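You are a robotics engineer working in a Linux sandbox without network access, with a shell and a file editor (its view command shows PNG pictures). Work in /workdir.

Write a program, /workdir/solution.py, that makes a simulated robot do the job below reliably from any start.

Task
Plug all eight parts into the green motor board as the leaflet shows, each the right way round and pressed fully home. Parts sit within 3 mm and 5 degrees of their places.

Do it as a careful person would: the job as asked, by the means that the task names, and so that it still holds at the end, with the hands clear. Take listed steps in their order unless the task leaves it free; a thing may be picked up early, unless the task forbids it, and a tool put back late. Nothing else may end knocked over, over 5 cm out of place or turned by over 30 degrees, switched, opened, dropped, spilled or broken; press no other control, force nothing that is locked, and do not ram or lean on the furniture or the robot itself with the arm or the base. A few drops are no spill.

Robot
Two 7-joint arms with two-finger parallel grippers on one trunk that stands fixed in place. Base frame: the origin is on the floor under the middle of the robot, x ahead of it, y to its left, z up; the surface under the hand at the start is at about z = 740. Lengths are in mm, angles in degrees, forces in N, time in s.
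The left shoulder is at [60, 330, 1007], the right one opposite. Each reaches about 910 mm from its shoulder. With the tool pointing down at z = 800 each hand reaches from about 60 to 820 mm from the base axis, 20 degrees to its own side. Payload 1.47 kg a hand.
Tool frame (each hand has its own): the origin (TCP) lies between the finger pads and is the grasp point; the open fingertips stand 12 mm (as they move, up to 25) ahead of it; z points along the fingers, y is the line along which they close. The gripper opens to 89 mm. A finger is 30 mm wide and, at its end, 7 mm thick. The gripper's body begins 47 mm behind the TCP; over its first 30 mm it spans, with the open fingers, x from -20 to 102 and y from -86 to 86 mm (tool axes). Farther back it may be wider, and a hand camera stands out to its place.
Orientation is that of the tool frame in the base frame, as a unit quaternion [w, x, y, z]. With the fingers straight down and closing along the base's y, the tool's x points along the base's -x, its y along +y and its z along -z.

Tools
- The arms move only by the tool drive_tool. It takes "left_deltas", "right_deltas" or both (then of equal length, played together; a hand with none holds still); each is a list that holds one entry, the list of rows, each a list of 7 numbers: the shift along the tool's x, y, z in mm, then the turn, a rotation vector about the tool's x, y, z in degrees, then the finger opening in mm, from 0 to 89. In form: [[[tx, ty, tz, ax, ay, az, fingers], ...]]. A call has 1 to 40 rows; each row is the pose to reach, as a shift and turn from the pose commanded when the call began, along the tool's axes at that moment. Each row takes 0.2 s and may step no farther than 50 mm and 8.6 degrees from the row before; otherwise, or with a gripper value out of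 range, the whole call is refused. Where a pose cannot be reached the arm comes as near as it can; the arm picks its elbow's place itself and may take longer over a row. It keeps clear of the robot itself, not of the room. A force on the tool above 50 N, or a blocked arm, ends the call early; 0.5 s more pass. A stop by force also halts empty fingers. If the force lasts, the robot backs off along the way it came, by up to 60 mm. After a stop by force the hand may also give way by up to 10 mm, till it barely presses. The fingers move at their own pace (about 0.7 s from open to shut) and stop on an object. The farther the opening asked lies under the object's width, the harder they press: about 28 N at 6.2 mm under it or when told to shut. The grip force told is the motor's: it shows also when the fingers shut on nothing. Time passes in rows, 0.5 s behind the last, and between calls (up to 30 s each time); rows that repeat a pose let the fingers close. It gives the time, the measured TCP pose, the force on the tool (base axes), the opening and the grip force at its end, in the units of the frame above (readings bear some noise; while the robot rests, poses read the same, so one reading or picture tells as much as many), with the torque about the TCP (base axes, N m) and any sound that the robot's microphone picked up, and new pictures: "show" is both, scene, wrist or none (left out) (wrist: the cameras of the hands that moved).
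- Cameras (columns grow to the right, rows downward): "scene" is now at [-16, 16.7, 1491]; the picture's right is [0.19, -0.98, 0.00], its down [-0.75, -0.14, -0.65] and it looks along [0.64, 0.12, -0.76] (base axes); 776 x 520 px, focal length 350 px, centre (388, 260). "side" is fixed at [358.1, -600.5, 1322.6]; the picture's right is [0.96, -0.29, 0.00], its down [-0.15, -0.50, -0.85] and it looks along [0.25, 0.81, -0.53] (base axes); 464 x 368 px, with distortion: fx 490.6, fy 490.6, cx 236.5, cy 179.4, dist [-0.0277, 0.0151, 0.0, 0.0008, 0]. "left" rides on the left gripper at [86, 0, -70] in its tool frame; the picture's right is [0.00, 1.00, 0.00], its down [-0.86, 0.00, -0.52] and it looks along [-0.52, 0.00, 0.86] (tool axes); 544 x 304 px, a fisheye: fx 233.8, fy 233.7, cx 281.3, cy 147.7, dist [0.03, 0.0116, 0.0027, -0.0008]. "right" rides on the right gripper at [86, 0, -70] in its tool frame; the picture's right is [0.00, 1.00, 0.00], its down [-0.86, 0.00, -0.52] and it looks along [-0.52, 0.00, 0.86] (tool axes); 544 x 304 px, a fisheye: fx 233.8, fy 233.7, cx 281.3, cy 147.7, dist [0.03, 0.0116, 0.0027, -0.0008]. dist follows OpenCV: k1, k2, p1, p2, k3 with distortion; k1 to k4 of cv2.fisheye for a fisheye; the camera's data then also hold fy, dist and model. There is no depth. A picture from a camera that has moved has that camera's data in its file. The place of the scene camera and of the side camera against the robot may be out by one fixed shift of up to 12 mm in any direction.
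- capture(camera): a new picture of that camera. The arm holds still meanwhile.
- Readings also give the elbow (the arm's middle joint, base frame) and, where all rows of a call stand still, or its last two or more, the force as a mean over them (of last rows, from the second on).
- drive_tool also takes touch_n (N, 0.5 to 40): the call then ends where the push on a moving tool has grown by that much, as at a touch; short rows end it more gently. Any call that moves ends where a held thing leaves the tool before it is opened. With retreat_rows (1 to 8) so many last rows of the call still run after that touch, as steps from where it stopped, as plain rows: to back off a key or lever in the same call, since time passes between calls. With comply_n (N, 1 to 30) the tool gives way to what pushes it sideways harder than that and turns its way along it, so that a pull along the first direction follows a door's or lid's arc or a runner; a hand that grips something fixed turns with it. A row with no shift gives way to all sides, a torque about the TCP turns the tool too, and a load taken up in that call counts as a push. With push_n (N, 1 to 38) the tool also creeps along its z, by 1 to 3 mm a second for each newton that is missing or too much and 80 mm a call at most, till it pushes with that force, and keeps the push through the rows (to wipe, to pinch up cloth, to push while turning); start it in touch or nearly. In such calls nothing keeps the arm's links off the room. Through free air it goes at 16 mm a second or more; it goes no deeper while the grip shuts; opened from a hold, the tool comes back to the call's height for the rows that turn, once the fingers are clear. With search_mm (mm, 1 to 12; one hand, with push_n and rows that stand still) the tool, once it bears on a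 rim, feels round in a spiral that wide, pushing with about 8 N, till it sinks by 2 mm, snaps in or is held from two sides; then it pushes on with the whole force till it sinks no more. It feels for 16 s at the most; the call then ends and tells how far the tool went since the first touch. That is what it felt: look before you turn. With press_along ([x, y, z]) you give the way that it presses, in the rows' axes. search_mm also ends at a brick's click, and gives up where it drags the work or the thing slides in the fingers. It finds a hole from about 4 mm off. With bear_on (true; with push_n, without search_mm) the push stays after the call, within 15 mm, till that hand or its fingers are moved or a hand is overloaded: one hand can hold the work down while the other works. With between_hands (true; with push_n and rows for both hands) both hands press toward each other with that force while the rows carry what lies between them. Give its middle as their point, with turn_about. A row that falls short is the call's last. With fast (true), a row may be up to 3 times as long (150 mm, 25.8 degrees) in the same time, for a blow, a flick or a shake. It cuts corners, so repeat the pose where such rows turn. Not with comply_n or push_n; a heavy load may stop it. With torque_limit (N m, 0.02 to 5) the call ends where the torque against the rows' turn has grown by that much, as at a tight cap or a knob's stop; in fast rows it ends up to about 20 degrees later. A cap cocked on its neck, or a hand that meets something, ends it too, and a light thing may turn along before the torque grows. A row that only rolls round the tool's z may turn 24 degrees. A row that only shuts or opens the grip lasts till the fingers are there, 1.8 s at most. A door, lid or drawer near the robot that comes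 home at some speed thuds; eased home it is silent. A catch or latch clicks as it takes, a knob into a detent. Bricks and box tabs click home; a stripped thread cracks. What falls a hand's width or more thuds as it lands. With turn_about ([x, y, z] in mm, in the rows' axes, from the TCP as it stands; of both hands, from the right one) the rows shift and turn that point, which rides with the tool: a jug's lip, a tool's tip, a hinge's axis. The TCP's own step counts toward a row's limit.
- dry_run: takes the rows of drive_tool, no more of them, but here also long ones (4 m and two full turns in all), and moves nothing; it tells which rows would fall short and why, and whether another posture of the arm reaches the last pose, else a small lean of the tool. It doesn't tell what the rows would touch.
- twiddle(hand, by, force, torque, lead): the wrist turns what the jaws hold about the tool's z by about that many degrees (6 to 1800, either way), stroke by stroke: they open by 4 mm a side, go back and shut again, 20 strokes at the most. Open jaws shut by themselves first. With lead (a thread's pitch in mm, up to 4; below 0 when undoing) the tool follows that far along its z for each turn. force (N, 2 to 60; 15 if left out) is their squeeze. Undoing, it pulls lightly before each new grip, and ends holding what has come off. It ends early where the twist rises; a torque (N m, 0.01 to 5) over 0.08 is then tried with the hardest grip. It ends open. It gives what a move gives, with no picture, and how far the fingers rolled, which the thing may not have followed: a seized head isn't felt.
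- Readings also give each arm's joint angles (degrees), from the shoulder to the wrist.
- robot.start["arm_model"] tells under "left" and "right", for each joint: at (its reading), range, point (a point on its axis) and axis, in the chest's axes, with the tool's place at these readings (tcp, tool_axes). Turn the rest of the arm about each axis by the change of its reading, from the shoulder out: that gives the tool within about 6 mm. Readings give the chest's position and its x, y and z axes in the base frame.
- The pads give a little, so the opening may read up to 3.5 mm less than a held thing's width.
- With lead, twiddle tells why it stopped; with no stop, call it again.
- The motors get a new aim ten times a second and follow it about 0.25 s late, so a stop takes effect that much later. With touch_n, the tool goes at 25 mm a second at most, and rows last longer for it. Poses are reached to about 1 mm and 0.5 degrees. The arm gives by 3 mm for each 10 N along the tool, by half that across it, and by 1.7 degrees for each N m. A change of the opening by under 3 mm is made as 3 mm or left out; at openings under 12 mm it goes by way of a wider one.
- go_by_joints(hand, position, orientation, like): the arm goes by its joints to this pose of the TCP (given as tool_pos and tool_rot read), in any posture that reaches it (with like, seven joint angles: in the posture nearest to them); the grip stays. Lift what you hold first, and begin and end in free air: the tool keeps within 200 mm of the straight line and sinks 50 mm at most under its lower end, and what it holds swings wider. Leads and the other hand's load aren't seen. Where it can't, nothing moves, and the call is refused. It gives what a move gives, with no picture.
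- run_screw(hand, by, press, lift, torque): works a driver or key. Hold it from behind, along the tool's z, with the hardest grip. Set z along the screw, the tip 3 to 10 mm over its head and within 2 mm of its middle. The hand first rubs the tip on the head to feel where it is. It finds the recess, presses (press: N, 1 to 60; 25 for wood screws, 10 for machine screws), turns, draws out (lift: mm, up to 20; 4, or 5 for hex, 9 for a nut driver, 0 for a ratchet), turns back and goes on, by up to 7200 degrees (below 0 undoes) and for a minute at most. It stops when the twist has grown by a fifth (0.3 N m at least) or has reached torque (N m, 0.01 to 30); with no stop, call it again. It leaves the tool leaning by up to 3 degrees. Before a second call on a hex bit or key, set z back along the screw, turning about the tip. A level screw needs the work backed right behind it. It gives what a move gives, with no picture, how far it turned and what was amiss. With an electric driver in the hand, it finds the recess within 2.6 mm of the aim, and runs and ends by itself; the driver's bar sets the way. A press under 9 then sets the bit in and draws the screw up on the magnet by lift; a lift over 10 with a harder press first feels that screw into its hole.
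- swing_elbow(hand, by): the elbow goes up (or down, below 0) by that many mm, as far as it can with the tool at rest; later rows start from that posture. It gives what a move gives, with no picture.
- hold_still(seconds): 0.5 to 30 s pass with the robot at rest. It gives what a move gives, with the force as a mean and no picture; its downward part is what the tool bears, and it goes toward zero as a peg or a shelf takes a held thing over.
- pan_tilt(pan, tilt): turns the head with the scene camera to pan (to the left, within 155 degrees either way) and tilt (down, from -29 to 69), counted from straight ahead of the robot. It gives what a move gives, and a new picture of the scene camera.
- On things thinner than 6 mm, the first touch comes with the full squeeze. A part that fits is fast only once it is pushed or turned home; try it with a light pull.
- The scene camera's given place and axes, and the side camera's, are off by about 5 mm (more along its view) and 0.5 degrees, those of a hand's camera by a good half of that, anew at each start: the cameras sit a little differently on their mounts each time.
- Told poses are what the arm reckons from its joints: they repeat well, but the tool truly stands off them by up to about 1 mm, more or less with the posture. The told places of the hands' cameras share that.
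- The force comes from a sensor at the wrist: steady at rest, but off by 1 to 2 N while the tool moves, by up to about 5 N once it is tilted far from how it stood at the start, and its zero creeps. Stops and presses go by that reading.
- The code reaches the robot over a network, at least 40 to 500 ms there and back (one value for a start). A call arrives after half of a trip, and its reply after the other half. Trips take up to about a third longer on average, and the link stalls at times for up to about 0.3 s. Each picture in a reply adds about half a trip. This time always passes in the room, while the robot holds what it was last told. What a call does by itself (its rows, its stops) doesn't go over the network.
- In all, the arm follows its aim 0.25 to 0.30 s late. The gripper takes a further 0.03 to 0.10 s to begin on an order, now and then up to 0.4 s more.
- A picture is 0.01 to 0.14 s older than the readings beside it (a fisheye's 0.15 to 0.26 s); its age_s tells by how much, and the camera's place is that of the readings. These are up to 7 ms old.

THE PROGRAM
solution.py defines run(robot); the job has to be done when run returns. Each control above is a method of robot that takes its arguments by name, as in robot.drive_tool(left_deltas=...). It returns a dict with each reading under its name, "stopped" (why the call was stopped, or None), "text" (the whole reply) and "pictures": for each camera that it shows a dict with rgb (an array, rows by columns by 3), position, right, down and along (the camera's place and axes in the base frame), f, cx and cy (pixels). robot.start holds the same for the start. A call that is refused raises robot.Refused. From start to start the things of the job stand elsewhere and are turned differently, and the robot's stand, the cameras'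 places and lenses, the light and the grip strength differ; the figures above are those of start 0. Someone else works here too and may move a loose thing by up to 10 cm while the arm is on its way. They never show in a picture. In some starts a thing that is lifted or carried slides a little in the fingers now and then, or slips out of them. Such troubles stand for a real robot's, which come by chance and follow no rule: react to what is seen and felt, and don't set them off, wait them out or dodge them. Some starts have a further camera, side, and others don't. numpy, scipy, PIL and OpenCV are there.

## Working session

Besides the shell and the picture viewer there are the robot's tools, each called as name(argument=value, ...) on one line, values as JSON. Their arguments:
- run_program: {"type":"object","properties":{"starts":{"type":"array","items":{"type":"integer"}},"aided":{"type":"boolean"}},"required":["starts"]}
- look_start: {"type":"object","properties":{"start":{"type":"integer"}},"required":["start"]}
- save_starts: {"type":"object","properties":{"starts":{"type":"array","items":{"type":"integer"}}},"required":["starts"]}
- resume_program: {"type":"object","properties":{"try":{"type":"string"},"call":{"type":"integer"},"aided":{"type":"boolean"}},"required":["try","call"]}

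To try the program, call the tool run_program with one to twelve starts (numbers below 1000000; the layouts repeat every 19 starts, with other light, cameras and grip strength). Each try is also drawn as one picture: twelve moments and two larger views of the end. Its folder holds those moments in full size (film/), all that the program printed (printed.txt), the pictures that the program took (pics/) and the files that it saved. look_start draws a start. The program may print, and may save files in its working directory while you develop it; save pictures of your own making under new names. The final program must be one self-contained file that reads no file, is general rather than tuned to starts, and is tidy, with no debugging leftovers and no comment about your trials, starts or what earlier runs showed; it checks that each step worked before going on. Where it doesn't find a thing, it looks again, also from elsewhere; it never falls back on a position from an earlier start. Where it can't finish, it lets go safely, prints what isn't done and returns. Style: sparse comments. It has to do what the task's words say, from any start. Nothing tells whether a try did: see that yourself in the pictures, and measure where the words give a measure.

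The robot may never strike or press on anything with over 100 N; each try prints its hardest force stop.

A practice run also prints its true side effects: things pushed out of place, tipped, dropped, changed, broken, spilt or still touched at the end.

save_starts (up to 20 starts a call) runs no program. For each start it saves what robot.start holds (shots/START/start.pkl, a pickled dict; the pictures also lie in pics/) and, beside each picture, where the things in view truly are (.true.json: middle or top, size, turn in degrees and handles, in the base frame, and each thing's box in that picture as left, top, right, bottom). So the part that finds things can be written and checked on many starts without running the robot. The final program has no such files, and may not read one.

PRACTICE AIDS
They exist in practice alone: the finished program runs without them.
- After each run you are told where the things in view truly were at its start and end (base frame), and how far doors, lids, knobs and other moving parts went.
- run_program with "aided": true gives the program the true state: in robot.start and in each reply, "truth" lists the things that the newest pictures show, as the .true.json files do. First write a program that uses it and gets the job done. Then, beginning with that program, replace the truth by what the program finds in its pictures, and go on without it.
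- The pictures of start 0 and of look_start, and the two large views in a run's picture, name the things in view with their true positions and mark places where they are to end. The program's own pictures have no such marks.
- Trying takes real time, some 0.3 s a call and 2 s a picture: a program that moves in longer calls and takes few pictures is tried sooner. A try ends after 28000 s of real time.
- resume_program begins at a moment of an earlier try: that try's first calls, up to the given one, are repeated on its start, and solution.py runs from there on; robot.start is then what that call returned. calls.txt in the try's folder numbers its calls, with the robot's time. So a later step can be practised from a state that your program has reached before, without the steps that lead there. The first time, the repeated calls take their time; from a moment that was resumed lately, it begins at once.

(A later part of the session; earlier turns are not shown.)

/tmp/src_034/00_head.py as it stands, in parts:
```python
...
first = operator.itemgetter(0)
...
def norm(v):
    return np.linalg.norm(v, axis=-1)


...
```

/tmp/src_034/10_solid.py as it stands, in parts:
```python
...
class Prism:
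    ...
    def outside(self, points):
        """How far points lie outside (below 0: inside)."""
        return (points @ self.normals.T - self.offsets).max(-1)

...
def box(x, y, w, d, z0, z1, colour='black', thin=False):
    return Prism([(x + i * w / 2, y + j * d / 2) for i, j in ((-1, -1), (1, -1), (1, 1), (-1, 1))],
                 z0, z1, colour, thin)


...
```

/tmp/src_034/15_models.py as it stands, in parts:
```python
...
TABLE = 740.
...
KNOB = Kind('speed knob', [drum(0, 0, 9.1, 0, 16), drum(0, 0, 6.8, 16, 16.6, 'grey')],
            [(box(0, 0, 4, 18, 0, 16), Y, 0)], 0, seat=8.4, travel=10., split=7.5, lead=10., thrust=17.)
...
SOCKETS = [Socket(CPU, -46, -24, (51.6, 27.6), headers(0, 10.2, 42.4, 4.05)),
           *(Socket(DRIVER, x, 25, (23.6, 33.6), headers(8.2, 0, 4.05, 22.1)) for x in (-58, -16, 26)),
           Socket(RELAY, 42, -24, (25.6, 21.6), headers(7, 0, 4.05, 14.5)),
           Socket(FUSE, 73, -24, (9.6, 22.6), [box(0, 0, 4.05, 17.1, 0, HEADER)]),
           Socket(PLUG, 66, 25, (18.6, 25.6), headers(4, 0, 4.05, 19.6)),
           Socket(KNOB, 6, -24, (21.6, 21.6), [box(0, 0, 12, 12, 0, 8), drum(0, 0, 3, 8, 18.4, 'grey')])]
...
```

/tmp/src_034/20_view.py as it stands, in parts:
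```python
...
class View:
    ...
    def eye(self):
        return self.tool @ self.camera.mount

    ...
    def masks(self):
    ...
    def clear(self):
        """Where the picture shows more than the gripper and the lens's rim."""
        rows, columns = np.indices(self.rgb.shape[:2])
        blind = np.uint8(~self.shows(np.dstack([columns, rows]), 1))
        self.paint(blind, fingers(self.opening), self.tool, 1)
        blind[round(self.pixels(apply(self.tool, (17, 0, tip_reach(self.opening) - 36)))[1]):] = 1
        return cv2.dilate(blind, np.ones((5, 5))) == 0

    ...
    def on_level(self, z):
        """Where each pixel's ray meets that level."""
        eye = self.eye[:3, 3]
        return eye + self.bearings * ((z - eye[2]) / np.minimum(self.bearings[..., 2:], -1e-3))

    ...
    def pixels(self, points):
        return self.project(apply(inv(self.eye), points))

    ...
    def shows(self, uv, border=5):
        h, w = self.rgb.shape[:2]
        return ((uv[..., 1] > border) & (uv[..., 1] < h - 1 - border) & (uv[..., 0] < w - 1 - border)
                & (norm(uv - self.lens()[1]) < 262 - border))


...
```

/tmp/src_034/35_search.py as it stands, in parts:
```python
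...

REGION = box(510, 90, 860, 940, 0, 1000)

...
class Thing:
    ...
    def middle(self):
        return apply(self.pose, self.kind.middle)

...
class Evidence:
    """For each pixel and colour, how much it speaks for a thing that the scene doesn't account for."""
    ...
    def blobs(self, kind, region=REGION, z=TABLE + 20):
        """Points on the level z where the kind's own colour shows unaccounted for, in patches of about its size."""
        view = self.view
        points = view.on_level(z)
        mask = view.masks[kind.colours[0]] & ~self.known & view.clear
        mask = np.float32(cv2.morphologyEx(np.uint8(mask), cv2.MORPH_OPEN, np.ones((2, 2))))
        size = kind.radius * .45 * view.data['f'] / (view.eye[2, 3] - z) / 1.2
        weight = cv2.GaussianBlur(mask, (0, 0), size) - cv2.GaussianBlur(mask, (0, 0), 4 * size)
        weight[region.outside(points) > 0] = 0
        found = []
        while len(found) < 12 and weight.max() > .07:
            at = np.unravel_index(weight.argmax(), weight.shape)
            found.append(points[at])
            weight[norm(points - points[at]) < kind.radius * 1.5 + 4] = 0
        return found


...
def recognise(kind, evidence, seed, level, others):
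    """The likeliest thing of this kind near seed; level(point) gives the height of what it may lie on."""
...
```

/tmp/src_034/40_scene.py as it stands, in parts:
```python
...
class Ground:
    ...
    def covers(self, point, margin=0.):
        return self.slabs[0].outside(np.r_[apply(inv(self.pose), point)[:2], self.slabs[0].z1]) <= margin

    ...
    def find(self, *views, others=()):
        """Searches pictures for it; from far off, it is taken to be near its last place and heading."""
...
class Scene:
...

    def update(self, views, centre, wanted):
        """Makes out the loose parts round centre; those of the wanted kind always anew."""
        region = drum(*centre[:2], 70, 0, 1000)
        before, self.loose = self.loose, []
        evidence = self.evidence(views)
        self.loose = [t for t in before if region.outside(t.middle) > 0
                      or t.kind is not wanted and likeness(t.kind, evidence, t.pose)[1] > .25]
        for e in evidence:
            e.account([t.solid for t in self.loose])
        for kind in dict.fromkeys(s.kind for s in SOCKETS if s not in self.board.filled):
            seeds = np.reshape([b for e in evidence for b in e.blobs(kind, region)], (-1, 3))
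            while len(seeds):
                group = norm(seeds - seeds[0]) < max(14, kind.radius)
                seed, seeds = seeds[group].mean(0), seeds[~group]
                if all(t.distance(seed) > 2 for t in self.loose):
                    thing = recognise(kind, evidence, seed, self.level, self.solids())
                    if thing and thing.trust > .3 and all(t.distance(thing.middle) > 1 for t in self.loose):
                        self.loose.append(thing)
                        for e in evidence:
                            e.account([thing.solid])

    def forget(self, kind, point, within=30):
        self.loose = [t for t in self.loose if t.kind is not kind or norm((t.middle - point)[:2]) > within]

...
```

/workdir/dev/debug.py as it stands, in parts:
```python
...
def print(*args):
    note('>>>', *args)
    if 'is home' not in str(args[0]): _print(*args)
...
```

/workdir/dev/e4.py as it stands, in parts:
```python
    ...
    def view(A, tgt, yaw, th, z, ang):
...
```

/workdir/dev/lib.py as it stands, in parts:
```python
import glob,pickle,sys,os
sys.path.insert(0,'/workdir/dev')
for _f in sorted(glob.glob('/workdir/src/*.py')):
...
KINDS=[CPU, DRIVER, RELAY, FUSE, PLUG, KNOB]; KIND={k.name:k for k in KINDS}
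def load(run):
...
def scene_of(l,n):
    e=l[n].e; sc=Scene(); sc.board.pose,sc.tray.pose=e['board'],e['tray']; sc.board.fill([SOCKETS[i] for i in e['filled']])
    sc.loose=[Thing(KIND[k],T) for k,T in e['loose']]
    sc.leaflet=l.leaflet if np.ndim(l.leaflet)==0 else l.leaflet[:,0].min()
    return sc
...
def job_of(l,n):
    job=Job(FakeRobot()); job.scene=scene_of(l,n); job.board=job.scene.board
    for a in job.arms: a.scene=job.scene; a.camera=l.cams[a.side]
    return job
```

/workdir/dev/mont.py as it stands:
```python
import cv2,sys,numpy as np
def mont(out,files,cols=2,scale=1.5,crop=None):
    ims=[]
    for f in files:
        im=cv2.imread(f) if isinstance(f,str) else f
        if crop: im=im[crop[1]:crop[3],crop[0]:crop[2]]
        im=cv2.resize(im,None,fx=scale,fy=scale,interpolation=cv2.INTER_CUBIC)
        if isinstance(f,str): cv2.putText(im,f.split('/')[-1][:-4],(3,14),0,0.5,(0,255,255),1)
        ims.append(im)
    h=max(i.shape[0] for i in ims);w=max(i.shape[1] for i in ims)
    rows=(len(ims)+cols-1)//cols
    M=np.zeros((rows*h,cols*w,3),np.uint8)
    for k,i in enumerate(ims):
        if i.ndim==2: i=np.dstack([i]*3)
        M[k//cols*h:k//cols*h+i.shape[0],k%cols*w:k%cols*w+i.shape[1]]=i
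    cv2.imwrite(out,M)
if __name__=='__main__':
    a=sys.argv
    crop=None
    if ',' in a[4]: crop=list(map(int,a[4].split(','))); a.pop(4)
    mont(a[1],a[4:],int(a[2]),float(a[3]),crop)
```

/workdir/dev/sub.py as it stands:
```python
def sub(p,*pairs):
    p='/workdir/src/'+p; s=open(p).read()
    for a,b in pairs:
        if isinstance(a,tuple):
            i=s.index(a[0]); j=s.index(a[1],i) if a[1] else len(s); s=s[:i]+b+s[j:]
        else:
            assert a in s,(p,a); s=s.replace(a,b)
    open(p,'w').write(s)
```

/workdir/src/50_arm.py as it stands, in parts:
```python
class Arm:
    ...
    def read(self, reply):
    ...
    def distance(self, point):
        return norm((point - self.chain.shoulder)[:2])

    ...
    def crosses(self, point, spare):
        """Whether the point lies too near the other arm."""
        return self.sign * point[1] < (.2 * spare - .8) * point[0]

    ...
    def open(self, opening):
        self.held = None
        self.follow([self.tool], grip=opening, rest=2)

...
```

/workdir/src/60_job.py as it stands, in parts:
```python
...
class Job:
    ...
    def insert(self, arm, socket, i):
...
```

View /workdir/v/a.png

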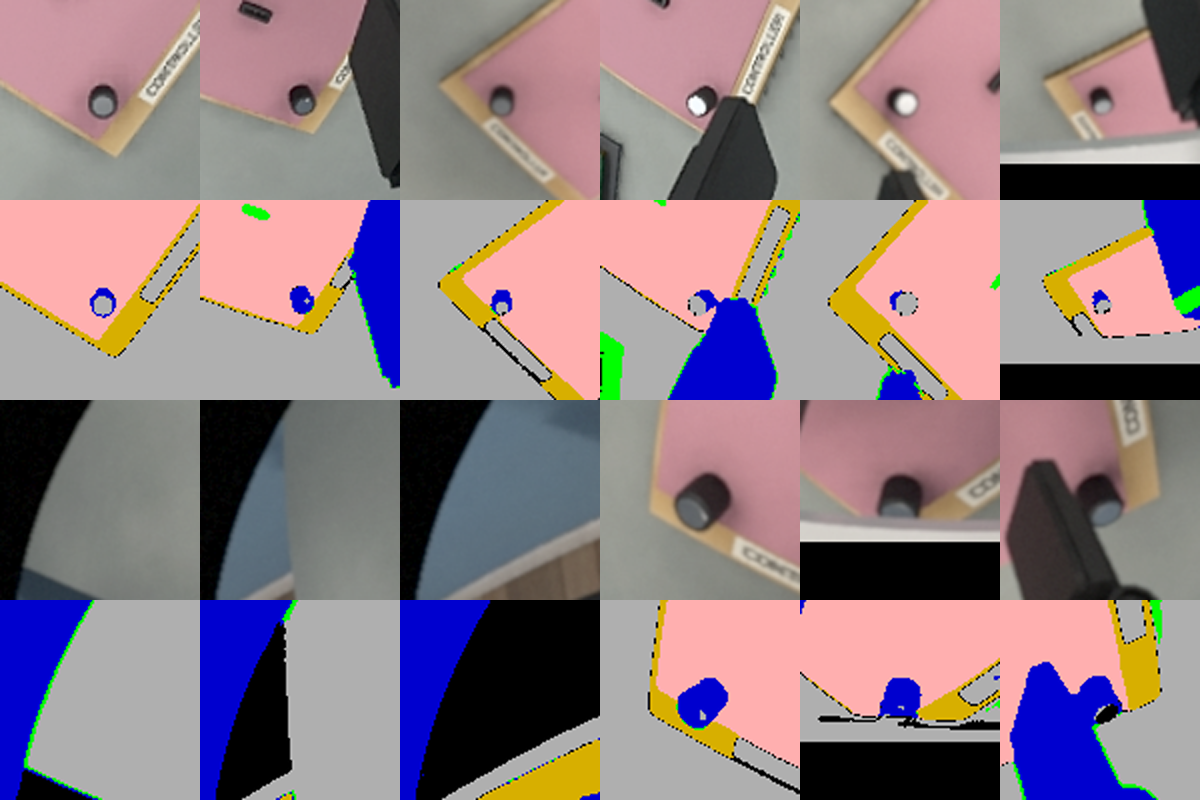

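```bash
cd /workdir; export OMP_NUM_THREADS=1 OPENBLAS_NUM_THREADS=1; cat > dev/t.py <<'E'
import sys,time; sys.path.insert(0,'/workdir/dev')
from lib import *
l=load('036_start107'); P=np.array([531,-33,760.]); print(l.leaflet)
for n in (130,132):
    job=job_of(l,n); scene=job.scene; view=l[n]; kind=KNOB
    print([(t.kind.name,t.middle.round()) for t in scene.loose])
    for ground in scene.grounds:
        if norm((ground.pose - view.tool)[:2, 3]) < 150: ground.find(view)
    scene.forget(kind, np.zeros(3), np.inf)
    evidence = scene.evidence([view])
    seeds=evidence[0].blobs(kind); print([s.round() for s in seeds])
    things = [recognise(kind, evidence, seed, scene.level, ()) for seed in seeds if scene.clear(seed[None], 10)]
    print([t and (t.middle.round(),round(t.trust,2)) for t in things])
    for a in job.arms: print(a.side,a.crosses(P,1.6),a.distance(P))
E
python3 dev/t.py; sed -n 655,680p runs/036_start107/calls.txt | tr '\n' ';'
```

```text
771.8751272924308
[]
[array([ 179., -156.,  760.]), array([ 155., -162.,  760.]), array([531., -35., 760.]), array([ 133., -171.,  760.]), array([ 184., -273.,  760.]), array([ 172., -178.,  760.]), array([ 173., -243.,  760.]), array([ 150., -187.,  760.]), array([ 166., -222.,  760.]), array([ 190., -296.,  760.]), array([ 144., -211.,  760.]), array([ 177., -201.,  760.])]
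[(array([ 182., -166.,  746.]), np.float64(0.71)), (array([ 171., -166.,  740.]), np.float64(1.02)), (array([532., -34., 762.]), np.float64(0.49)), (array([ 154., -184.,  747.]), np.float64(0.82)), (array([ 178., -275.,  748.]), np.float64(0.65)), (array([ 179., -185.,  744.]), np.float64(0.67)), (array([ 177., -241.,  746.]), np.float64(0.87)), (array([ 152., -197.,  747.]), np.float64(0.7)), (array([ 180., -227.,  746.]), np.float64(0.6)), (array([ 179., -299.,  749.]), np.float64(0.75)), (array([ 164., -202.,  737.]), np.float64(0.76)), (array([ 181., -209.,  747.]), np.float64(0.65))]
left False 594.6911548022217
right False 556.6123016966118
[]
[array([ 131., -176.,  760.]), array([ 184., -196.,  760.]), array([526., -37., 760.]), array([ 153., -183.,  760.]), array([ 183., -316.,  760.]), array([ 184., -294.,  760.]), array([ 184., -340.,  760.]), array([ 159., -318.,  760.]), array([ 111., -188.,  760.]), array([ 187., -220.,  760.]), array([ 185., -271.,  760.]), array([ 155., -295.,  760.])]
[(array([ 138., -182.,  750.]), np.float64(0.34)), (array([ 181., -198.,  749.]), np.float64(1.11)), (array([531., -31., 756.]), np.float64(0.33)), (array([ 157., -186.,  753.]), np.float64(0.59)), (array([ 181., -326.,  748.]), np.float64(1.04)), (array([ 181., -304.,  748.]), np.float64(1.01)), (array([ 183., -349.,  750.]), np.float64(1.15)), (array([ 184., -316.,  751.]), np.float64(1.13)), (array([ 126., -190.,  749.]), np.float64(0.5)), (array([ 181., -223.,  748.]), np.float64(1.01)), (array([ 183., -278.,  751.]), np.float64(1.16)), (array([ 179., -312.,  746.]), np.float64(1.07))]
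left False 594.6911548022217
right False 556.6123016966118
655 1338.3 s drive_tool;656 1339.4 s drive_tool;657 1344.2 s drive_tool;658 1345.3 s drive_tool;659 1352.5 s drive_tool;660 1356.7 s drive_tool;661 1357.8 s drive_tool;662 1365.8 s drive_tool;663 1368.7 s drive_tool;664 1369.8 s drive_tool;665 1374.9 s drive_tool;666 1378.8 s drive_tool;667 1379.9 s drive_tool;668 1383.9 s drive_tool;669 1385.0 s drive_tool;670 1391.3 s drive_tool;671 1392.5 s drive_tool;672 1398.6 s drive_tool;673 1399.9 s go_by_joints;674 1403.2 s drive_tool;675 1404.2 s drive_tool;676 1408.4 s drive_tool;677 1409.5 s drive_tool;678 1412.8 s drive_tool;679 1414.5 s drive_tool;680 1417.6 s drive_tool;
```

```bash
cd /workdir; export OMP_NUM_THREADS=1 OPENBLAS_NUM_THREADS=1; cat > dev/t2.py <<'E'
import sys; sys.path.insert(0,'/workdir/dev')
from sub import sub
sub('35_search.py',
("""        mask = view.masks[kind.colours[0]] & ~self.known & view.clear
        mask = np.float32(cv2.morphologyEx(np.uint8(mask), cv2.MORPH_OPEN, np.ones((2, 2))))
        size = kind.radius * .45 * view.data['f'] / (view.eye[2, 3] - z) / 1.2
""","""        size = kind.radius * .45 * view.data['f'] / (view.eye[2, 3] - z) / 1.2
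        mask = np.uint8(view.masks[kind.colours[0]] & ~self.known & view.clear)
        cores = cv2.distanceTransform(mask, cv2.DIST_L2, 3) > 2.6 * size
        mask &= cv2.distanceTransform(np.uint8(~cores), cv2.DIST_L2, 3) > 5 * size
        mask = np.float32(cv2.morphologyEx(mask, cv2.MORPH_OPEN, np.ones((2, 2))))
"""))
E
cat > dev/t.py <<'E'
import sys,time; sys.path.insert(0,'/workdir/dev')
from lib import *
l=load('036_start107'); P=np.array([531,-33,760.]); ims=[]
for n in range(129,138):
    job=job_of(l,n); scene=job.scene; view=l[n]
    evidence = scene.evidence([view]); im=view.rgb[...,::-1].copy()
    for kind in KINDS:
        seeds=[s for s in evidence[0].blobs(kind) if scene.clear(s[None],10)]
        things = [recognise(kind, evidence, seed, scene.level, ()) for seed in seeds]
        things=[t for t in things if t and t.trust>.08]
        if seeds: print(n,kind.name,len(seeds),[(int(t.middle[0]),int(t.middle[1]),float(round(t.trust,2))) for t in things])
        for t in things: cv2.circle(im,tuple(map(int,view.pixels(t.middle))),7,(0,0,255) if kind is KNOB else (0,255,255),1)
    ims.append(im)
cv2.imwrite('v/a.png',np.vstack([np.hstack(ims[i:i+3]) for i in (0,3,6)]))
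E
python3 dev/t2.py; python3 dev/t.py
```

```text
129 processor module 6 [(72, -216, 0.46), (111, -168, 0.46), (102, -224, 0.41), (83, -248, 0.55), (152, -151, 0.41), (111, -137, 0.46)]
129 speed knob 4 [(187, -382, 0.83)]
130 processor module 6 [(124, -190, 0.46), (145, -224, 0.5), (115, -182, 0.45), (162, -173, 0.55), (125, -222, 0.51), (120, -150, 0.46)]
130 speed knob 10 [(176, -269, 0.68), (531, -34, 0.51), (177, -285, 0.72), (149, -267, 0.45), (187, -318, 1.02), (188, -254, 0.94), (176, -296, 0.68), (192, -277, 0.58), (185, -328, 1.11), (154, -274, 0.9)]
131 processor module 2 [(129, 173, 0.1), (116, 180, 0.13)]
131 relay 1 [(652, 220, 0.28)]
131 terminal plug 1 [(647, 190, 0.19)]
131 speed knob 10 [(183, 304, 0.78), (183, 324, 0.84), (192, 346, 0.99), (172, 317, 0.9), (196, 287, 0.81), (182, 342, 0.82), (195, 309, 0.96), (669, 197, 0.33), (176, 303, 0.94)]
132 motor driver 2 []
132 terminal plug 1 []
132 speed knob 2 [(531, -31, 0.33)]
133 processor module 4 [(165, 459, 0.7), (141, 464, 1.16), (205, 433, 0.46), (159, 466, 0.7)]
133 speed knob 5 [(603, 129, 0.59), (591, 101, 0.32), (584, 145, 0.39)]
134 processor module 7 [(178, 481, 0.8), (55, 226, 0.42), (155, 470, 0.73), (170, 483, 0.56), (203, 451, 0.68), (175, 471, 0.74), (106, 213, 0.16)]
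134 terminal plug 2 []
134 speed knob 2 [(592, 217, 0.23)]
135 processor module 7 [(169, 473, 0.73), (89, 472, 0.72), (184, 426, 0.4), (127, 487, 0.84), (138, 444, 0.45), (87, 495, 0.62), (171, 481, 0.61)]
135 speed knob 6 [(183, -256, 1.0), (179, -342, 1.03), (175, -272, 0.88), (183, -251, 1.02), (182, -331, 0.99), (178, -347, 0.98)]
136 processor module 7 [(64, 249, 0.47), (182, 537, 0.81), (125, 404, 0.28), (103, 243, 0.29), (158, 530, 0.67), (141, 396, 0.19), (222, 512, 0.13)]
136 speed knob 8 [(180, 323, 0.85), (188, 489, 0.24), (161, 343, 0.66), (192, 331, 0.95), (170, 492, 0.29), (657, 256, 0.47)]
137 terminal plug 1 [(629, 237, 0.43)]
137 speed knob 8 [(134, 470, 0.82), (179, 467, 0.67), (131, 491, 0.67), (570, 236, 0.12), (587, 188, 0.13), (105, 491, 0.57), (177, 468, 0.69)]
```

View /workdir/v/a.png

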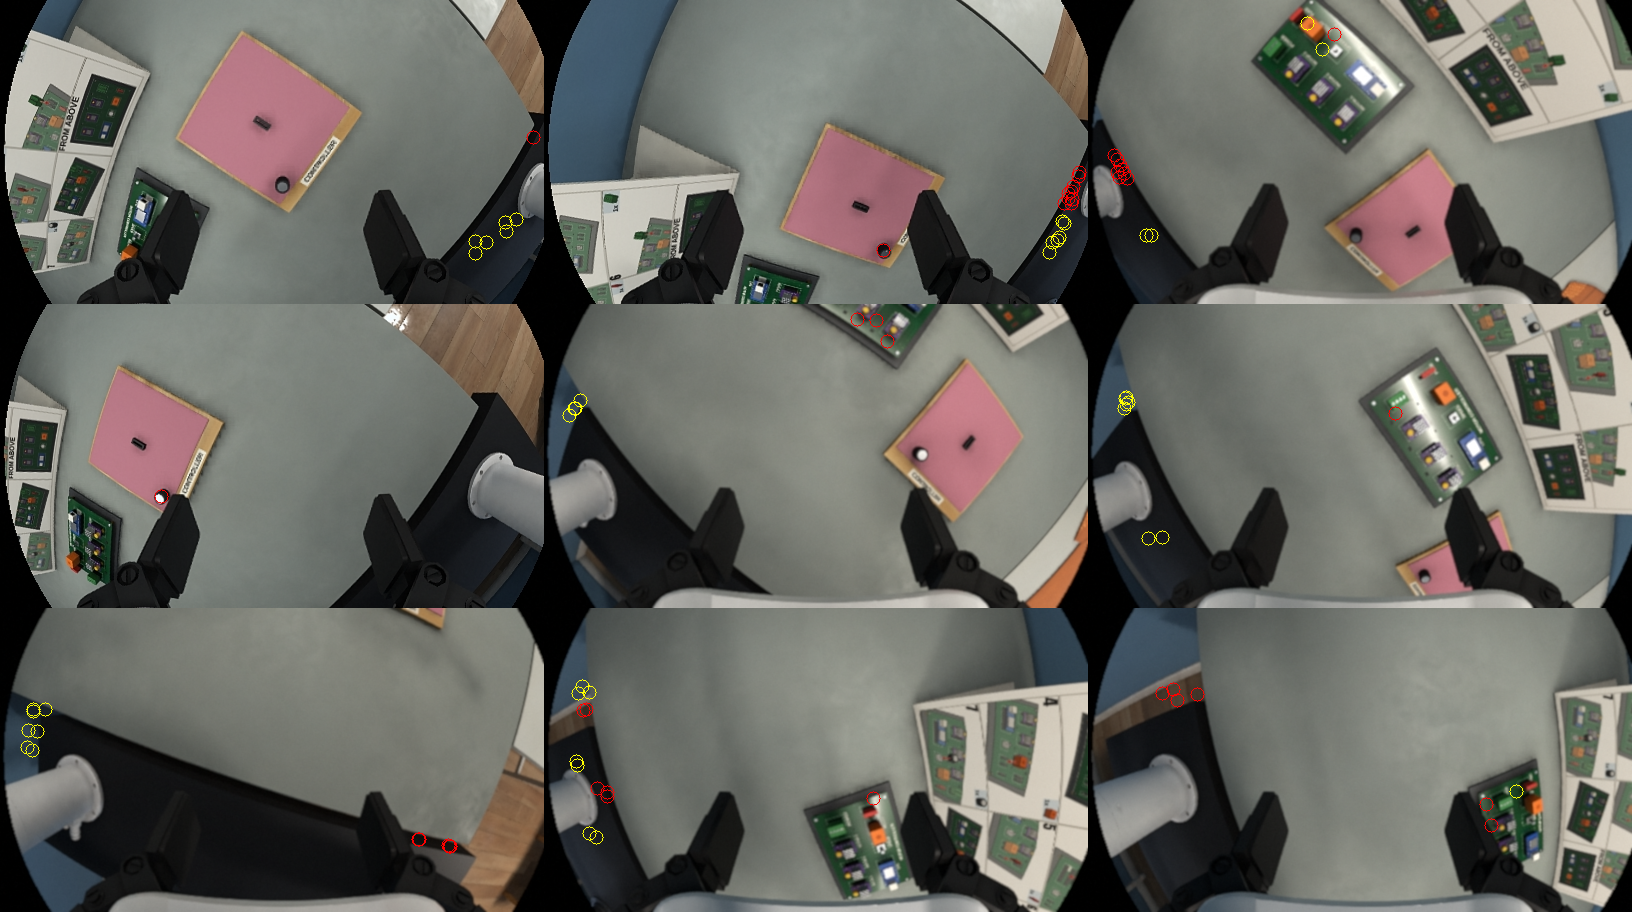

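```bash
cd /workdir; export OMP_NUM_THREADS=1 OPENBLAS_NUM_THREADS=1; cp /tmp/src_034/35_search.py src/35_search.py; cat > dev/far.py <<'E'
import sys,time,glob; sys.path.insert(0,'/workdir/dev')
from lib import *
# seed recall and false seeds in far views
exec(open(sys.argv[1]).read()) if sys.argv[1]!='-' else None
stat=collections.defaultdict(lambda:[0,0,0,0]); miss_=[]
for run in sys.argv[2:]:
    l=load(run); k=0
    for n in range(7,l.n+1):
        e=l.log[n-1]
        if e['tool'][2,3]<930 or e['held'] or e['board'] is None or not e['truth']: continue
        k+=1
        if k>5: break
        v=l[n]; scene=scene_of(l,n); scene.loose=[]
        ev=scene.evidence([v])[0]
        for kind in KINDS:
            if all(s in scene.board.filled for s in SOCKETS if s.kind is kind): continue
            seeds=[s for s in ev.blobs(kind) if scene.clear(s[None],10)]
            ts=[np.array(t['centre']) for t in e['truth'] if t['name']==kind.name and not scene.board.covers(np.array(t['centre']))]
            st=stat[kind.name]; st[3]+=1
            st[2]+=sum(all(norm((s-t)[:2])>25 for t in ts) for s in seeds)
            for t in ts:
                uv=v.pixels(t)
                if v.shows(uv,12) and v.clear[int(uv[1])-5:int(uv[1])+6,int(uv[0])-5:int(uv[0])+6].all():
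                    ok=any(norm((s-t)[:2])<20 for s in seeds); st[0]+=ok; st[1]+=1
                    if not ok: miss_.append((run[-7:],n,kind.name[-4:]))
        del l[n]
for k,s in stat.items(): print(k,'recall %d/%d'%tuple(s[:2]),'false per view %.1f'%(s[2]/s[3]))
print(miss_)
E
R=$(ls runs | grep -E '^03[34]_' | tr '\n' ' '); time python3 dev/far.py - $R
```

```text
processor module recall 23/23 false per view 6.0
motor driver recall 149/149 false per view 0.8
relay recall 59/59 false per view 0.0
fuse recall 60/60 false per view 0.0
terminal plug recall 60/60 false per view 0.8
speed knob recall 5/58 false per view 11.9
[('start65', 7, 'knob'), ('start65', 27, 'knob'), ('start65', 61, 'knob'), ('start69', 9, 'knob'), ('start69', 20, 'knob'), ('start70', 7, 'knob'), ('start70', 18, 'knob'), ('start71', 8, 'knob'), ('start72', 7, 'knob'), ('start72', 19, 'knob'), ('start73', 7, 'knob'), ('start73', 19, 'knob'), ('start74', 7, 'knob'), ('start74', 18, 'knob'), ('start75', 7, 'knob'), ('start75', 22, 'knob'), ('start76', 7, 'knob'), ('start76', 24, 'knob'), ('start77', 7, 'knob'), ('start77', 18, 'knob'), ('start86', 7, 'knob'), ('start86', 19, 'knob'), ('start86', 52, 'knob'), ('start87', 7, 'knob'), ('start87', 21, 'knob'), ('start87', 68, 'knob'), ('start87', 80, 'knob'), ('start87', 90, 'knob'), ('start72', 7, 'knob'), ('start72', 19, 'knob'), ('start78', 7, 'knob'), ('start78', 19, 'knob'), ('start78', 55, 'knob'), ('start79', 7, 'knob'), ('start79', 21, 'knob'), ('start80', 7, 'knob'), ('start80', 18, 'knob'), ('start81', 7, 'knob'), ('start81', 8, 'knob'), ('start81', 19, 'knob'), ('start81', 56, 'knob'), ('start81', 57, 'knob'), ('start82', 7, 'knob'), ('start82', 19, 'knob'), ('start83', 7, 'knob'), ('start84', 7, 'knob'), ('start84', 18, 'knob'), ('start85',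 7, 'knob'), ('start85', 37, 'knob'), ('start88', 9, 'knob'), ('start88', 21, 'knob'), ('start94', 7, 'knob'), ('start94', 21, 'knob')]
real	0m32.312s
user	0m22.539s
sys	0m0.773s
```

```bash
cd /workdir; export OMP_NUM_THREADS=1 OPENBLAS_NUM_THREADS=1; R=$(ls runs | grep -E '^03[34]_' | tr '\n' ' ')
gen(){ cat > /tmp/var.py <<E
REGION = box(570, 90, 740, 940, 0, 1000)
def blobs(self, kind, region=REGION, z=TABLE + 20):
    view = self.view
    points = view.on_level(z)
    size = kind.radius * .45 * view.data['f'] / (view.eye[2, 3] - z) / 1.2
    mask = view.masks[kind.colours[0]] & ~self.known & view.clear
    mask = np.uint8(mask)
    if $1: mask |= view.masks['grey'] & ~self.known & view.clear & (cv2.GaussianBlur(np.float32(mask),(0,0),size)>.1) & (kind is KNOB)
    mask = np.float32(cv2.morphologyEx(mask, cv2.MORPH_OPEN, np.ones((2, 2))))
    weight = cv2.GaussianBlur(mask, (0, 0), size) - cv2.GaussianBlur(mask, (0, 0), 4 * size)
    weight[region.outside(points) > 0] = 0
    if $2: weight[cv2.GaussianBlur(np.float32(self.known&view.clear), (0, 0), 4 * size) < $2*cv2.GaussianBlur(np.float32(view.clear), (0, 0), 4 * size)] = 0
    weight[points[...,0]>SCENE[0].leaflet-10]=0
    found = []
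    while len(found) < 12 and weight.max() > .07:
        at = np.unravel_index(weight.argmax(), weight.shape)
        found.append(points[at])
        weight[norm(points - points[at]) < kind.radius * 1.5 + 4] = 0
    return found
Evidence.blobs=blobs
SCENE=[None]; _so=scene_of
def scene_of(l,n):
    SCENE[0]=_so(l,n); return SCENE[0]
E
echo "== $1 $2"; python3 dev/far.py /tmp/var.py $R | cut -c1-600; }
gen 0 0; gen 1 0; gen 1 .5; gen 1 .65
```

```text
== 0 0
processor module recall 23/23 false per view 1.1
motor driver recall 149/149 false per view 0.8
relay recall 59/59 false per view 0.0
fuse recall 60/60 false per view 0.0
terminal plug recall 60/60 false per view 1.7
speed knob recall 17/58 false per view 11.5
[('start65', 7, 'knob'), ('start65', 27, 'knob'), ('start65', 61, 'knob'), ('start69', 9, 'knob'), ('start69', 20, 'knob'), ('start72', 7, 'knob'), ('start72', 19, 'knob'), ('start73', 7, 'knob'), ('start74', 7, 'knob'), ('start75', 7, 'knob'), ('start75', 22, 'knob'), ('start76', 7, 'knob'), ('start76', 24, 'knob'), ('start77', 18, 'knob'), ('start86', 7, 'knob'), ('start86', 19, 'knob'), ('start87', 7, 'knob'), ('start87', 21, 'knob'), ('start87', 68, 'knob'), ('start87', 80, 'knob'), ('start87', 90, 'knob'), ('start72', 7, 'knob'), ('start78', 7, 'knob'), ('start78', 19, 'knob'), ('start78'
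== 1 0
processor module recall 23/23 false per view 1.1
motor driver recall 149/149 false per view 0.8
relay recall 59/59 false per view 0.0
fuse recall 60/60 false per view 0.0
terminal plug recall 60/60 false per view 1.7
speed knob recall 49/58 false per view 11.1
[('start69', 9, 'knob'), ('start69', 20, 'knob'), ('start87', 7, 'knob'), ('start87', 21, 'knob'), ('start87', 68, 'knob'), ('start87', 80, 'knob'), ('start87', 90, 'knob'), ('start81', 8, 'knob'), ('start81', 57, 'knob')]
== 1 .5
processor module recall 23/23 false per view 1.0
motor driver recall 149/149 false per view 0.8
relay recall 59/59 false per view 0.0
fuse recall 60/60 false per view 0.0
terminal plug recall 60/60 false per view 1.7
speed knob recall 50/58 false per view 8.2
[('start69', 9, 'knob'), ('start69', 20, 'knob'), ('start87', 7, 'knob'), ('start87', 21, 'knob'), ('start87', 68, 'knob'), ('start87', 90, 'knob'), ('start81', 8, 'knob'), ('start81', 57, 'knob')]
== 1 .65
processor module recall 23/23 false per view 0.5
motor driver recall 149/149 false per view 0.8
relay recall 59/59 false per view 0.0
fuse recall 60/60 false per view 0.0
terminal plug recall 60/60 false per view 1.6
speed knob recall 50/58 false per view 2.9
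[('start69', 9, 'knob'), ('start69', 20, 'knob'), ('start87', 7, 'knob'), ('start87', 21, 'knob'), ('start87', 68, 'knob'), ('start87', 90, 'knob'), ('start81', 8, 'knob'), ('start81', 57, 'knob')]
```

```bash
cd /workdir; export OMP_NUM_THREADS=1 OPENBLAS_NUM_THREADS=1; cat > dev/t.py <<'E'
import sys,time,glob; sys.path.insert(0,'/workdir/dev')
from lib import *
exec(open('/tmp/var.py').read())
ims=[]
for run,n in (('033_start69',9),('033_start87',7),('033_start87',68),('034_start81',8),('034_start78',7),('033_start72',7)):
    l=load(run); v=l[n]; sc=scene_of(l,n); sc.loose=[]; ev=sc.evidence([v])[0]
    t=[np.array(t['centre']) for t in v.truth if 'knob' in t['name']][0]
    im=v.rgb[...,::-1].copy(); m=np.zeros_like(im)
    m[v.masks['grey']&~ev.known]=200; m[v.masks['black']&~ev.known]=(255,0,0); m[ev.known]=(0,70,0); m[~v.clear]=0
    for s in ev.blobs(KNOB): cv2.circle(im,tuple(map(int,v.pixels(s))),7,(0,0,255),1)
    cv2.circle(m,tuple(map(int,v.pixels(t))),16,(0,255,255),1)
    ims.append(np.vstack([im,m]))
cv2.imwrite('v/a.png',np.vstack([np.hstack(ims[:3]),np.hstack(ims[3:])]))
E
python3 dev/t.py
```

```text
(no output)
```

View /workdir/v/a.png

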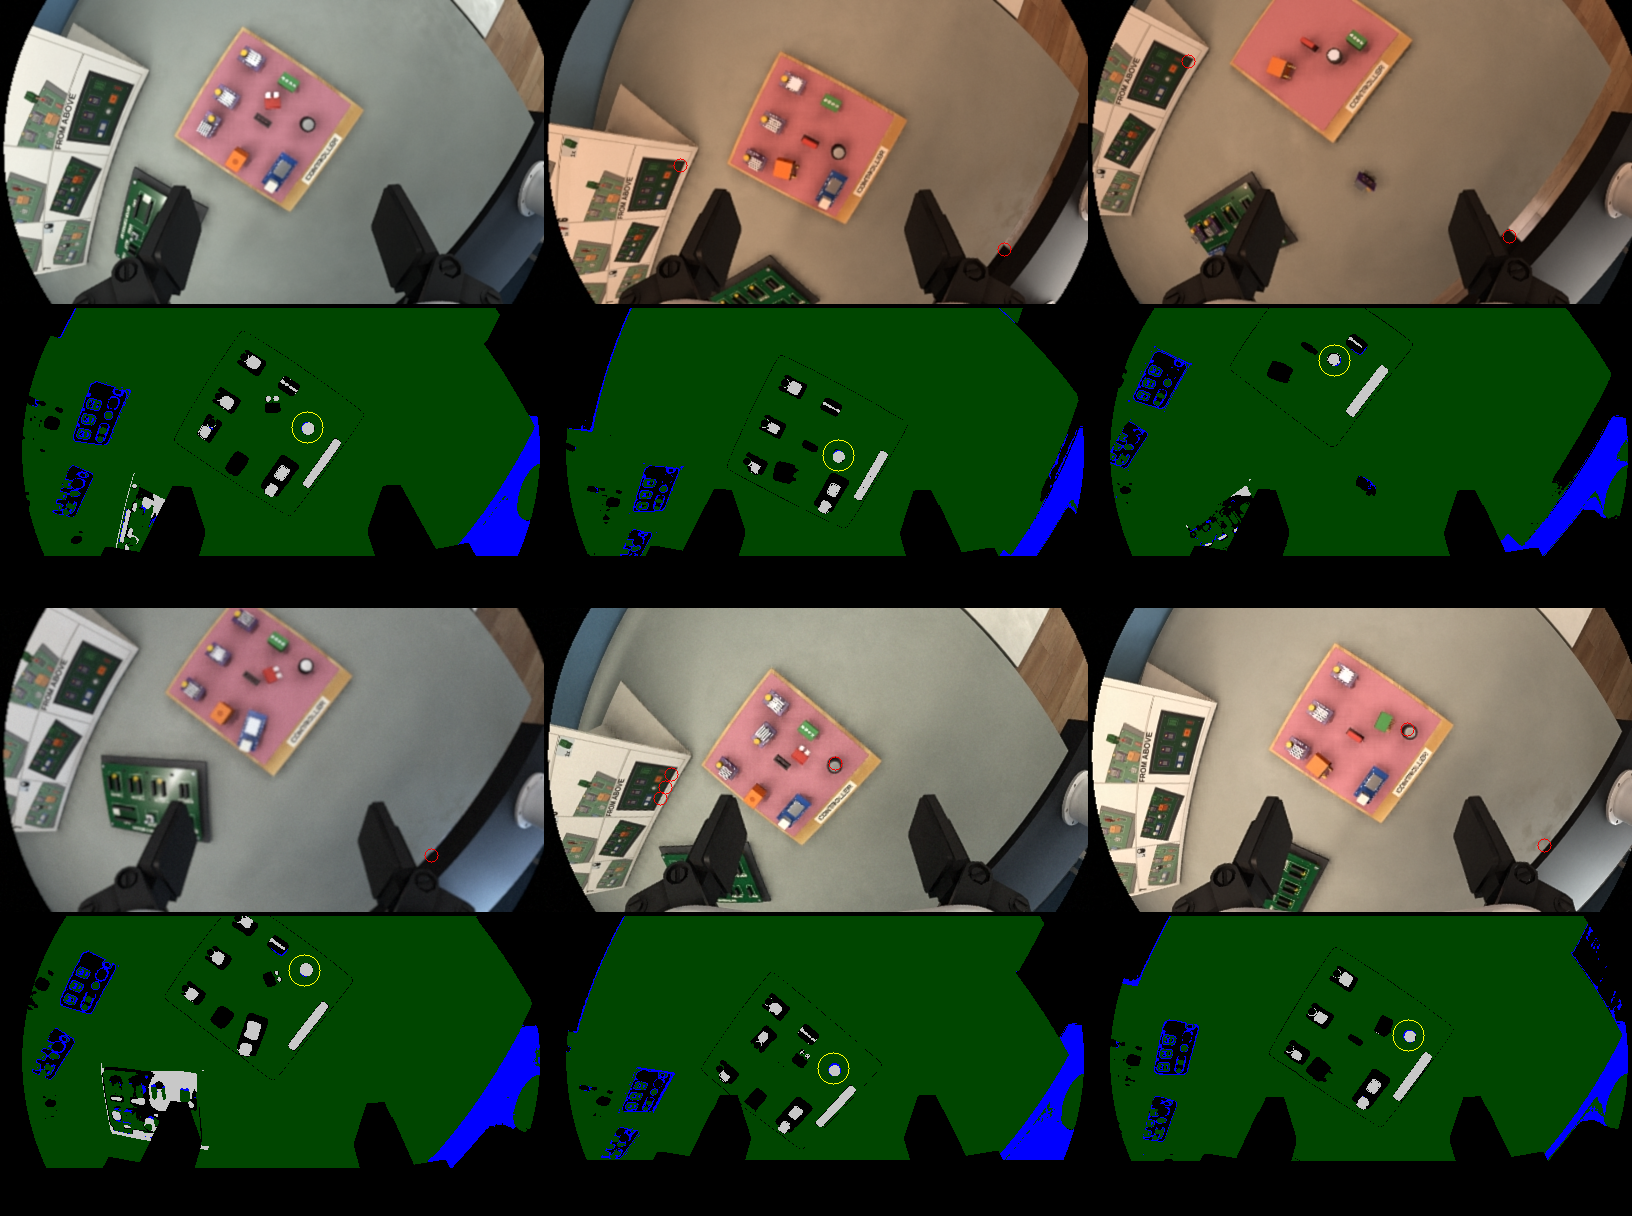

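```bash
cd /workdir; export OMP_NUM_THREADS=1 OPENBLAS_NUM_THREADS=1; cat > dev/t2.py <<'E'
import sys; sys.path.insert(0,'/workdir/dev')
from sub import sub
sub('35_search.py',
("REGION = box(510, 90, 860, 940, 0, 1000)","REGION = box(570, 90, 740, 940, 0, 1000)"),
(("    def blobs(","        found = []\n        while"),
'''    def blobs(self, kind, region, z=TABLE + 20):
        """Points on the level z where the kind's own colour shows unaccounted for, in patches of about its size."""
        def blurred(mask, k):
            return cv2.GaussianBlur(np.float32(mask), (0, 0), k * kind.radius * view.data['f'] / (view.eye[2, 3] - z))

        view = self.view
        points = view.on_level(z)
        # From high above, little more than the knob's cap shows.
        mask = view.masks[kind.colours[0]] | view.masks['grey'] & (view.far and kind is KNOB)
        mask = cv2.morphologyEx(np.uint8(mask & ~self.known & view.clear), cv2.MORPH_OPEN, np.ones((2, 2)))
        weight = blurred(mask, .375) - blurred(mask, 1.5)
        weight[region.outside(points) > 0] = 0
        if view.far:
            weight[blurred(self.known & view.clear, 1.5) < .55 * blurred(view.clear, 1.5)] = 0
'''),
("len(found) < 12 and","len(found) < 20 and"))
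sub('40_scene.py',
("""    def update(self, views, centre, wanted):""",
'''    def sightings(self, view, kind):
        """Places where a picture from far off may show a part, the likeliest first."""
        evidence, found = self.evidence([view]), []
        for seed in evidence[0].blobs(kind, REGION):
            if self.clear(seed[None], 10):
                thing = recognise(kind, evidence, seed, self.level, ())
                trust, point = (thing.trust, thing.middle) if thing else (0, seed)
                found.append((trust + .2 * self.tray.covers(point) - .2 * self.board.covers(point), point))
        return [point for trust, point in sorted(found, key=first, reverse=True) if trust > -.1]

    def update(self, views, centre, wanted):'''))
E
python3 dev/t2.py; cat > dev/far.py <<'E'
import sys,time,glob; sys.path.insert(0,'/workdir/dev')
from lib import *
# rank of the true part among the sightings in far views
kinds=[k for k in KINDS if any(w in k.name for w in sys.argv[1].split(','))]
stat=collections.defaultdict(list); miss_=[]; cnt=collections.defaultdict(list)
for run in sys.argv[2:]:
    l=load(run); k=0
    for n in range(7,l.n+1):
        e=l.log[n-1]
        if e['tool'][2,3]<930 or e['held'] or e['board'] is None or not e['truth']: continue
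        k+=1
        if k>5: break
        v=l[n]; scene=scene_of(l,n)
        for kind in kinds:
            if all(s in scene.board.filled for s in SOCKETS if s.kind is kind): continue
            ts=[np.array(t['centre']) for t in e['truth'] if t['name']==kind.name and not scene.board.covers(np.array(t['centre']))]
            ts_v=[t for t in ts for uv in [v.pixels(t)] if v.shows(uv,12) and v.clear[int(uv[1])-5:int(uv[1])+6,int(uv[0])-5:int(uv[0])+6].all()]
            if not ts_v: continue
            scene=scene_of(l,n); scene.forget(kind,np.zeros(3),np.inf)
            ps=scene.sightings(v,kind); cnt[kind.name].append(len(ps))
            r=next((i for i,p in enumerate(ps) if any(norm((p-t)[:2])<20 for t in ts)),99)
            stat[kind.name].append(r)
            if r>2: miss_.append((run[-11:],n,kind.name[-4:],r,len(scene.board.filled)))
        del l[n]
for k,s in stat.items(): print(k,sorted(collections.Counter(s).items()),'n %.1f'%np.mean(cnt[k]))
print(miss_)
E
R=$(ls runs | grep -E '^03[34]_' | tr '\n' ' '); time timeout 570 python3 dev/far.py knob $R
```

```text
speed knob [(1, 3), (2, 2), (3, 2), (4, 7), (5, 5), (6, 6), (7, 7), (8, 7), (9, 3), (10, 9), (11, 3), (12, 3), (13, 1)] n 12.2
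[('033_start65', 7, 'knob', 6, 0), ('033_start65', 27, 'knob', 4, 1), ('033_start69', 9, 'knob', 9, 0), ('033_start69', 20, 'knob', 8, 1), ('033_start70', 7, 'knob', 11, 0), ('033_start70', 18, 'knob', 8, 1), ('033_start71', 7, 'knob', 10, 0), ('033_start71', 8, 'knob', 10, 0), ('033_start71', 20, 'knob', 10, 1), ('033_start72', 7, 'knob', 12, 0), ('033_start72', 19, 'knob', 10, 1), ('033_start73', 7, 'knob', 8, 0), ('033_start73', 19, 'knob', 7, 1), ('033_start74', 7, 'knob', 8, 0), ('033_start74', 18, 'knob', 7, 1), ('033_start75', 7, 'knob', 5, 0), ('033_start75', 22, 'knob', 4, 1), ('033_start76', 7, 'knob', 8, 0), ('033_start76', 24, 'knob', 5, 1), ('033_start77', 7, 'knob', 9, 0), ('033_start77', 18, 'knob', 8, 1), ('033_start86', 7, 'knob', 4, 0), ('033_start86', 19, 'knob', 3, 1), ('033_start87', 7, 'knob', 6, 0), ('033_start87', 21, 'knob', 5, 1), ('033_start87', 68, 'knob', 5, 3), ('033_start87', 80, 'knob', 7, 3), ('034_start71', 7, 'knob', 11, 0), ('034_start71', 19, 'knob', 12, 1), ('034_start72', 7, 'knob', 10, 0), ('034_start72', 19, 'knob', 9, 1), ('034_start78', 7, 'knob', 7, 0), ('034_start78', 19, 'knob', 4, 1), ('034_start78', 55, 'knob', 4, 3), ('034_start79', 7, 'knob', 6, 0), ('034_start79', 21, 'knob', 3, 1), ('034_start80', 7, 'knob', 11, 0), ('034_start80', 18, 'knob', 10, 1), ('034_start81', 7, 'knob', 8, 0), ('034_start81', 8, 'knob', 7, 0), ('034_start81', 19, 'knob', 6, 1), ('034_start82', 7, 'knob', 12, 0), ('034_start82', 19, 'knob', 10, 1), ('034_start83', 7, 'knob', 10, 0), ('034_start83', 19, 'knob', 7, 1), ('034_start84', 7, 'knob', 7, 0), ('034_start84', 18, 'knob', 6, 1), ('034_start85', 7, 'knob', 6, 0), ('034_start85', 37, 'knob', 4, 2), ('034_start88', 9, 'knob', 13, 0), ('034_start88', 21, 'knob', 10, 1), ('034_start94', 7, 'knob',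 5, 0), ('034_start94', 21, 'knob', 4, 1)]
real	1m5.254s
user	0m58.534s
sys	0m0.464s
```

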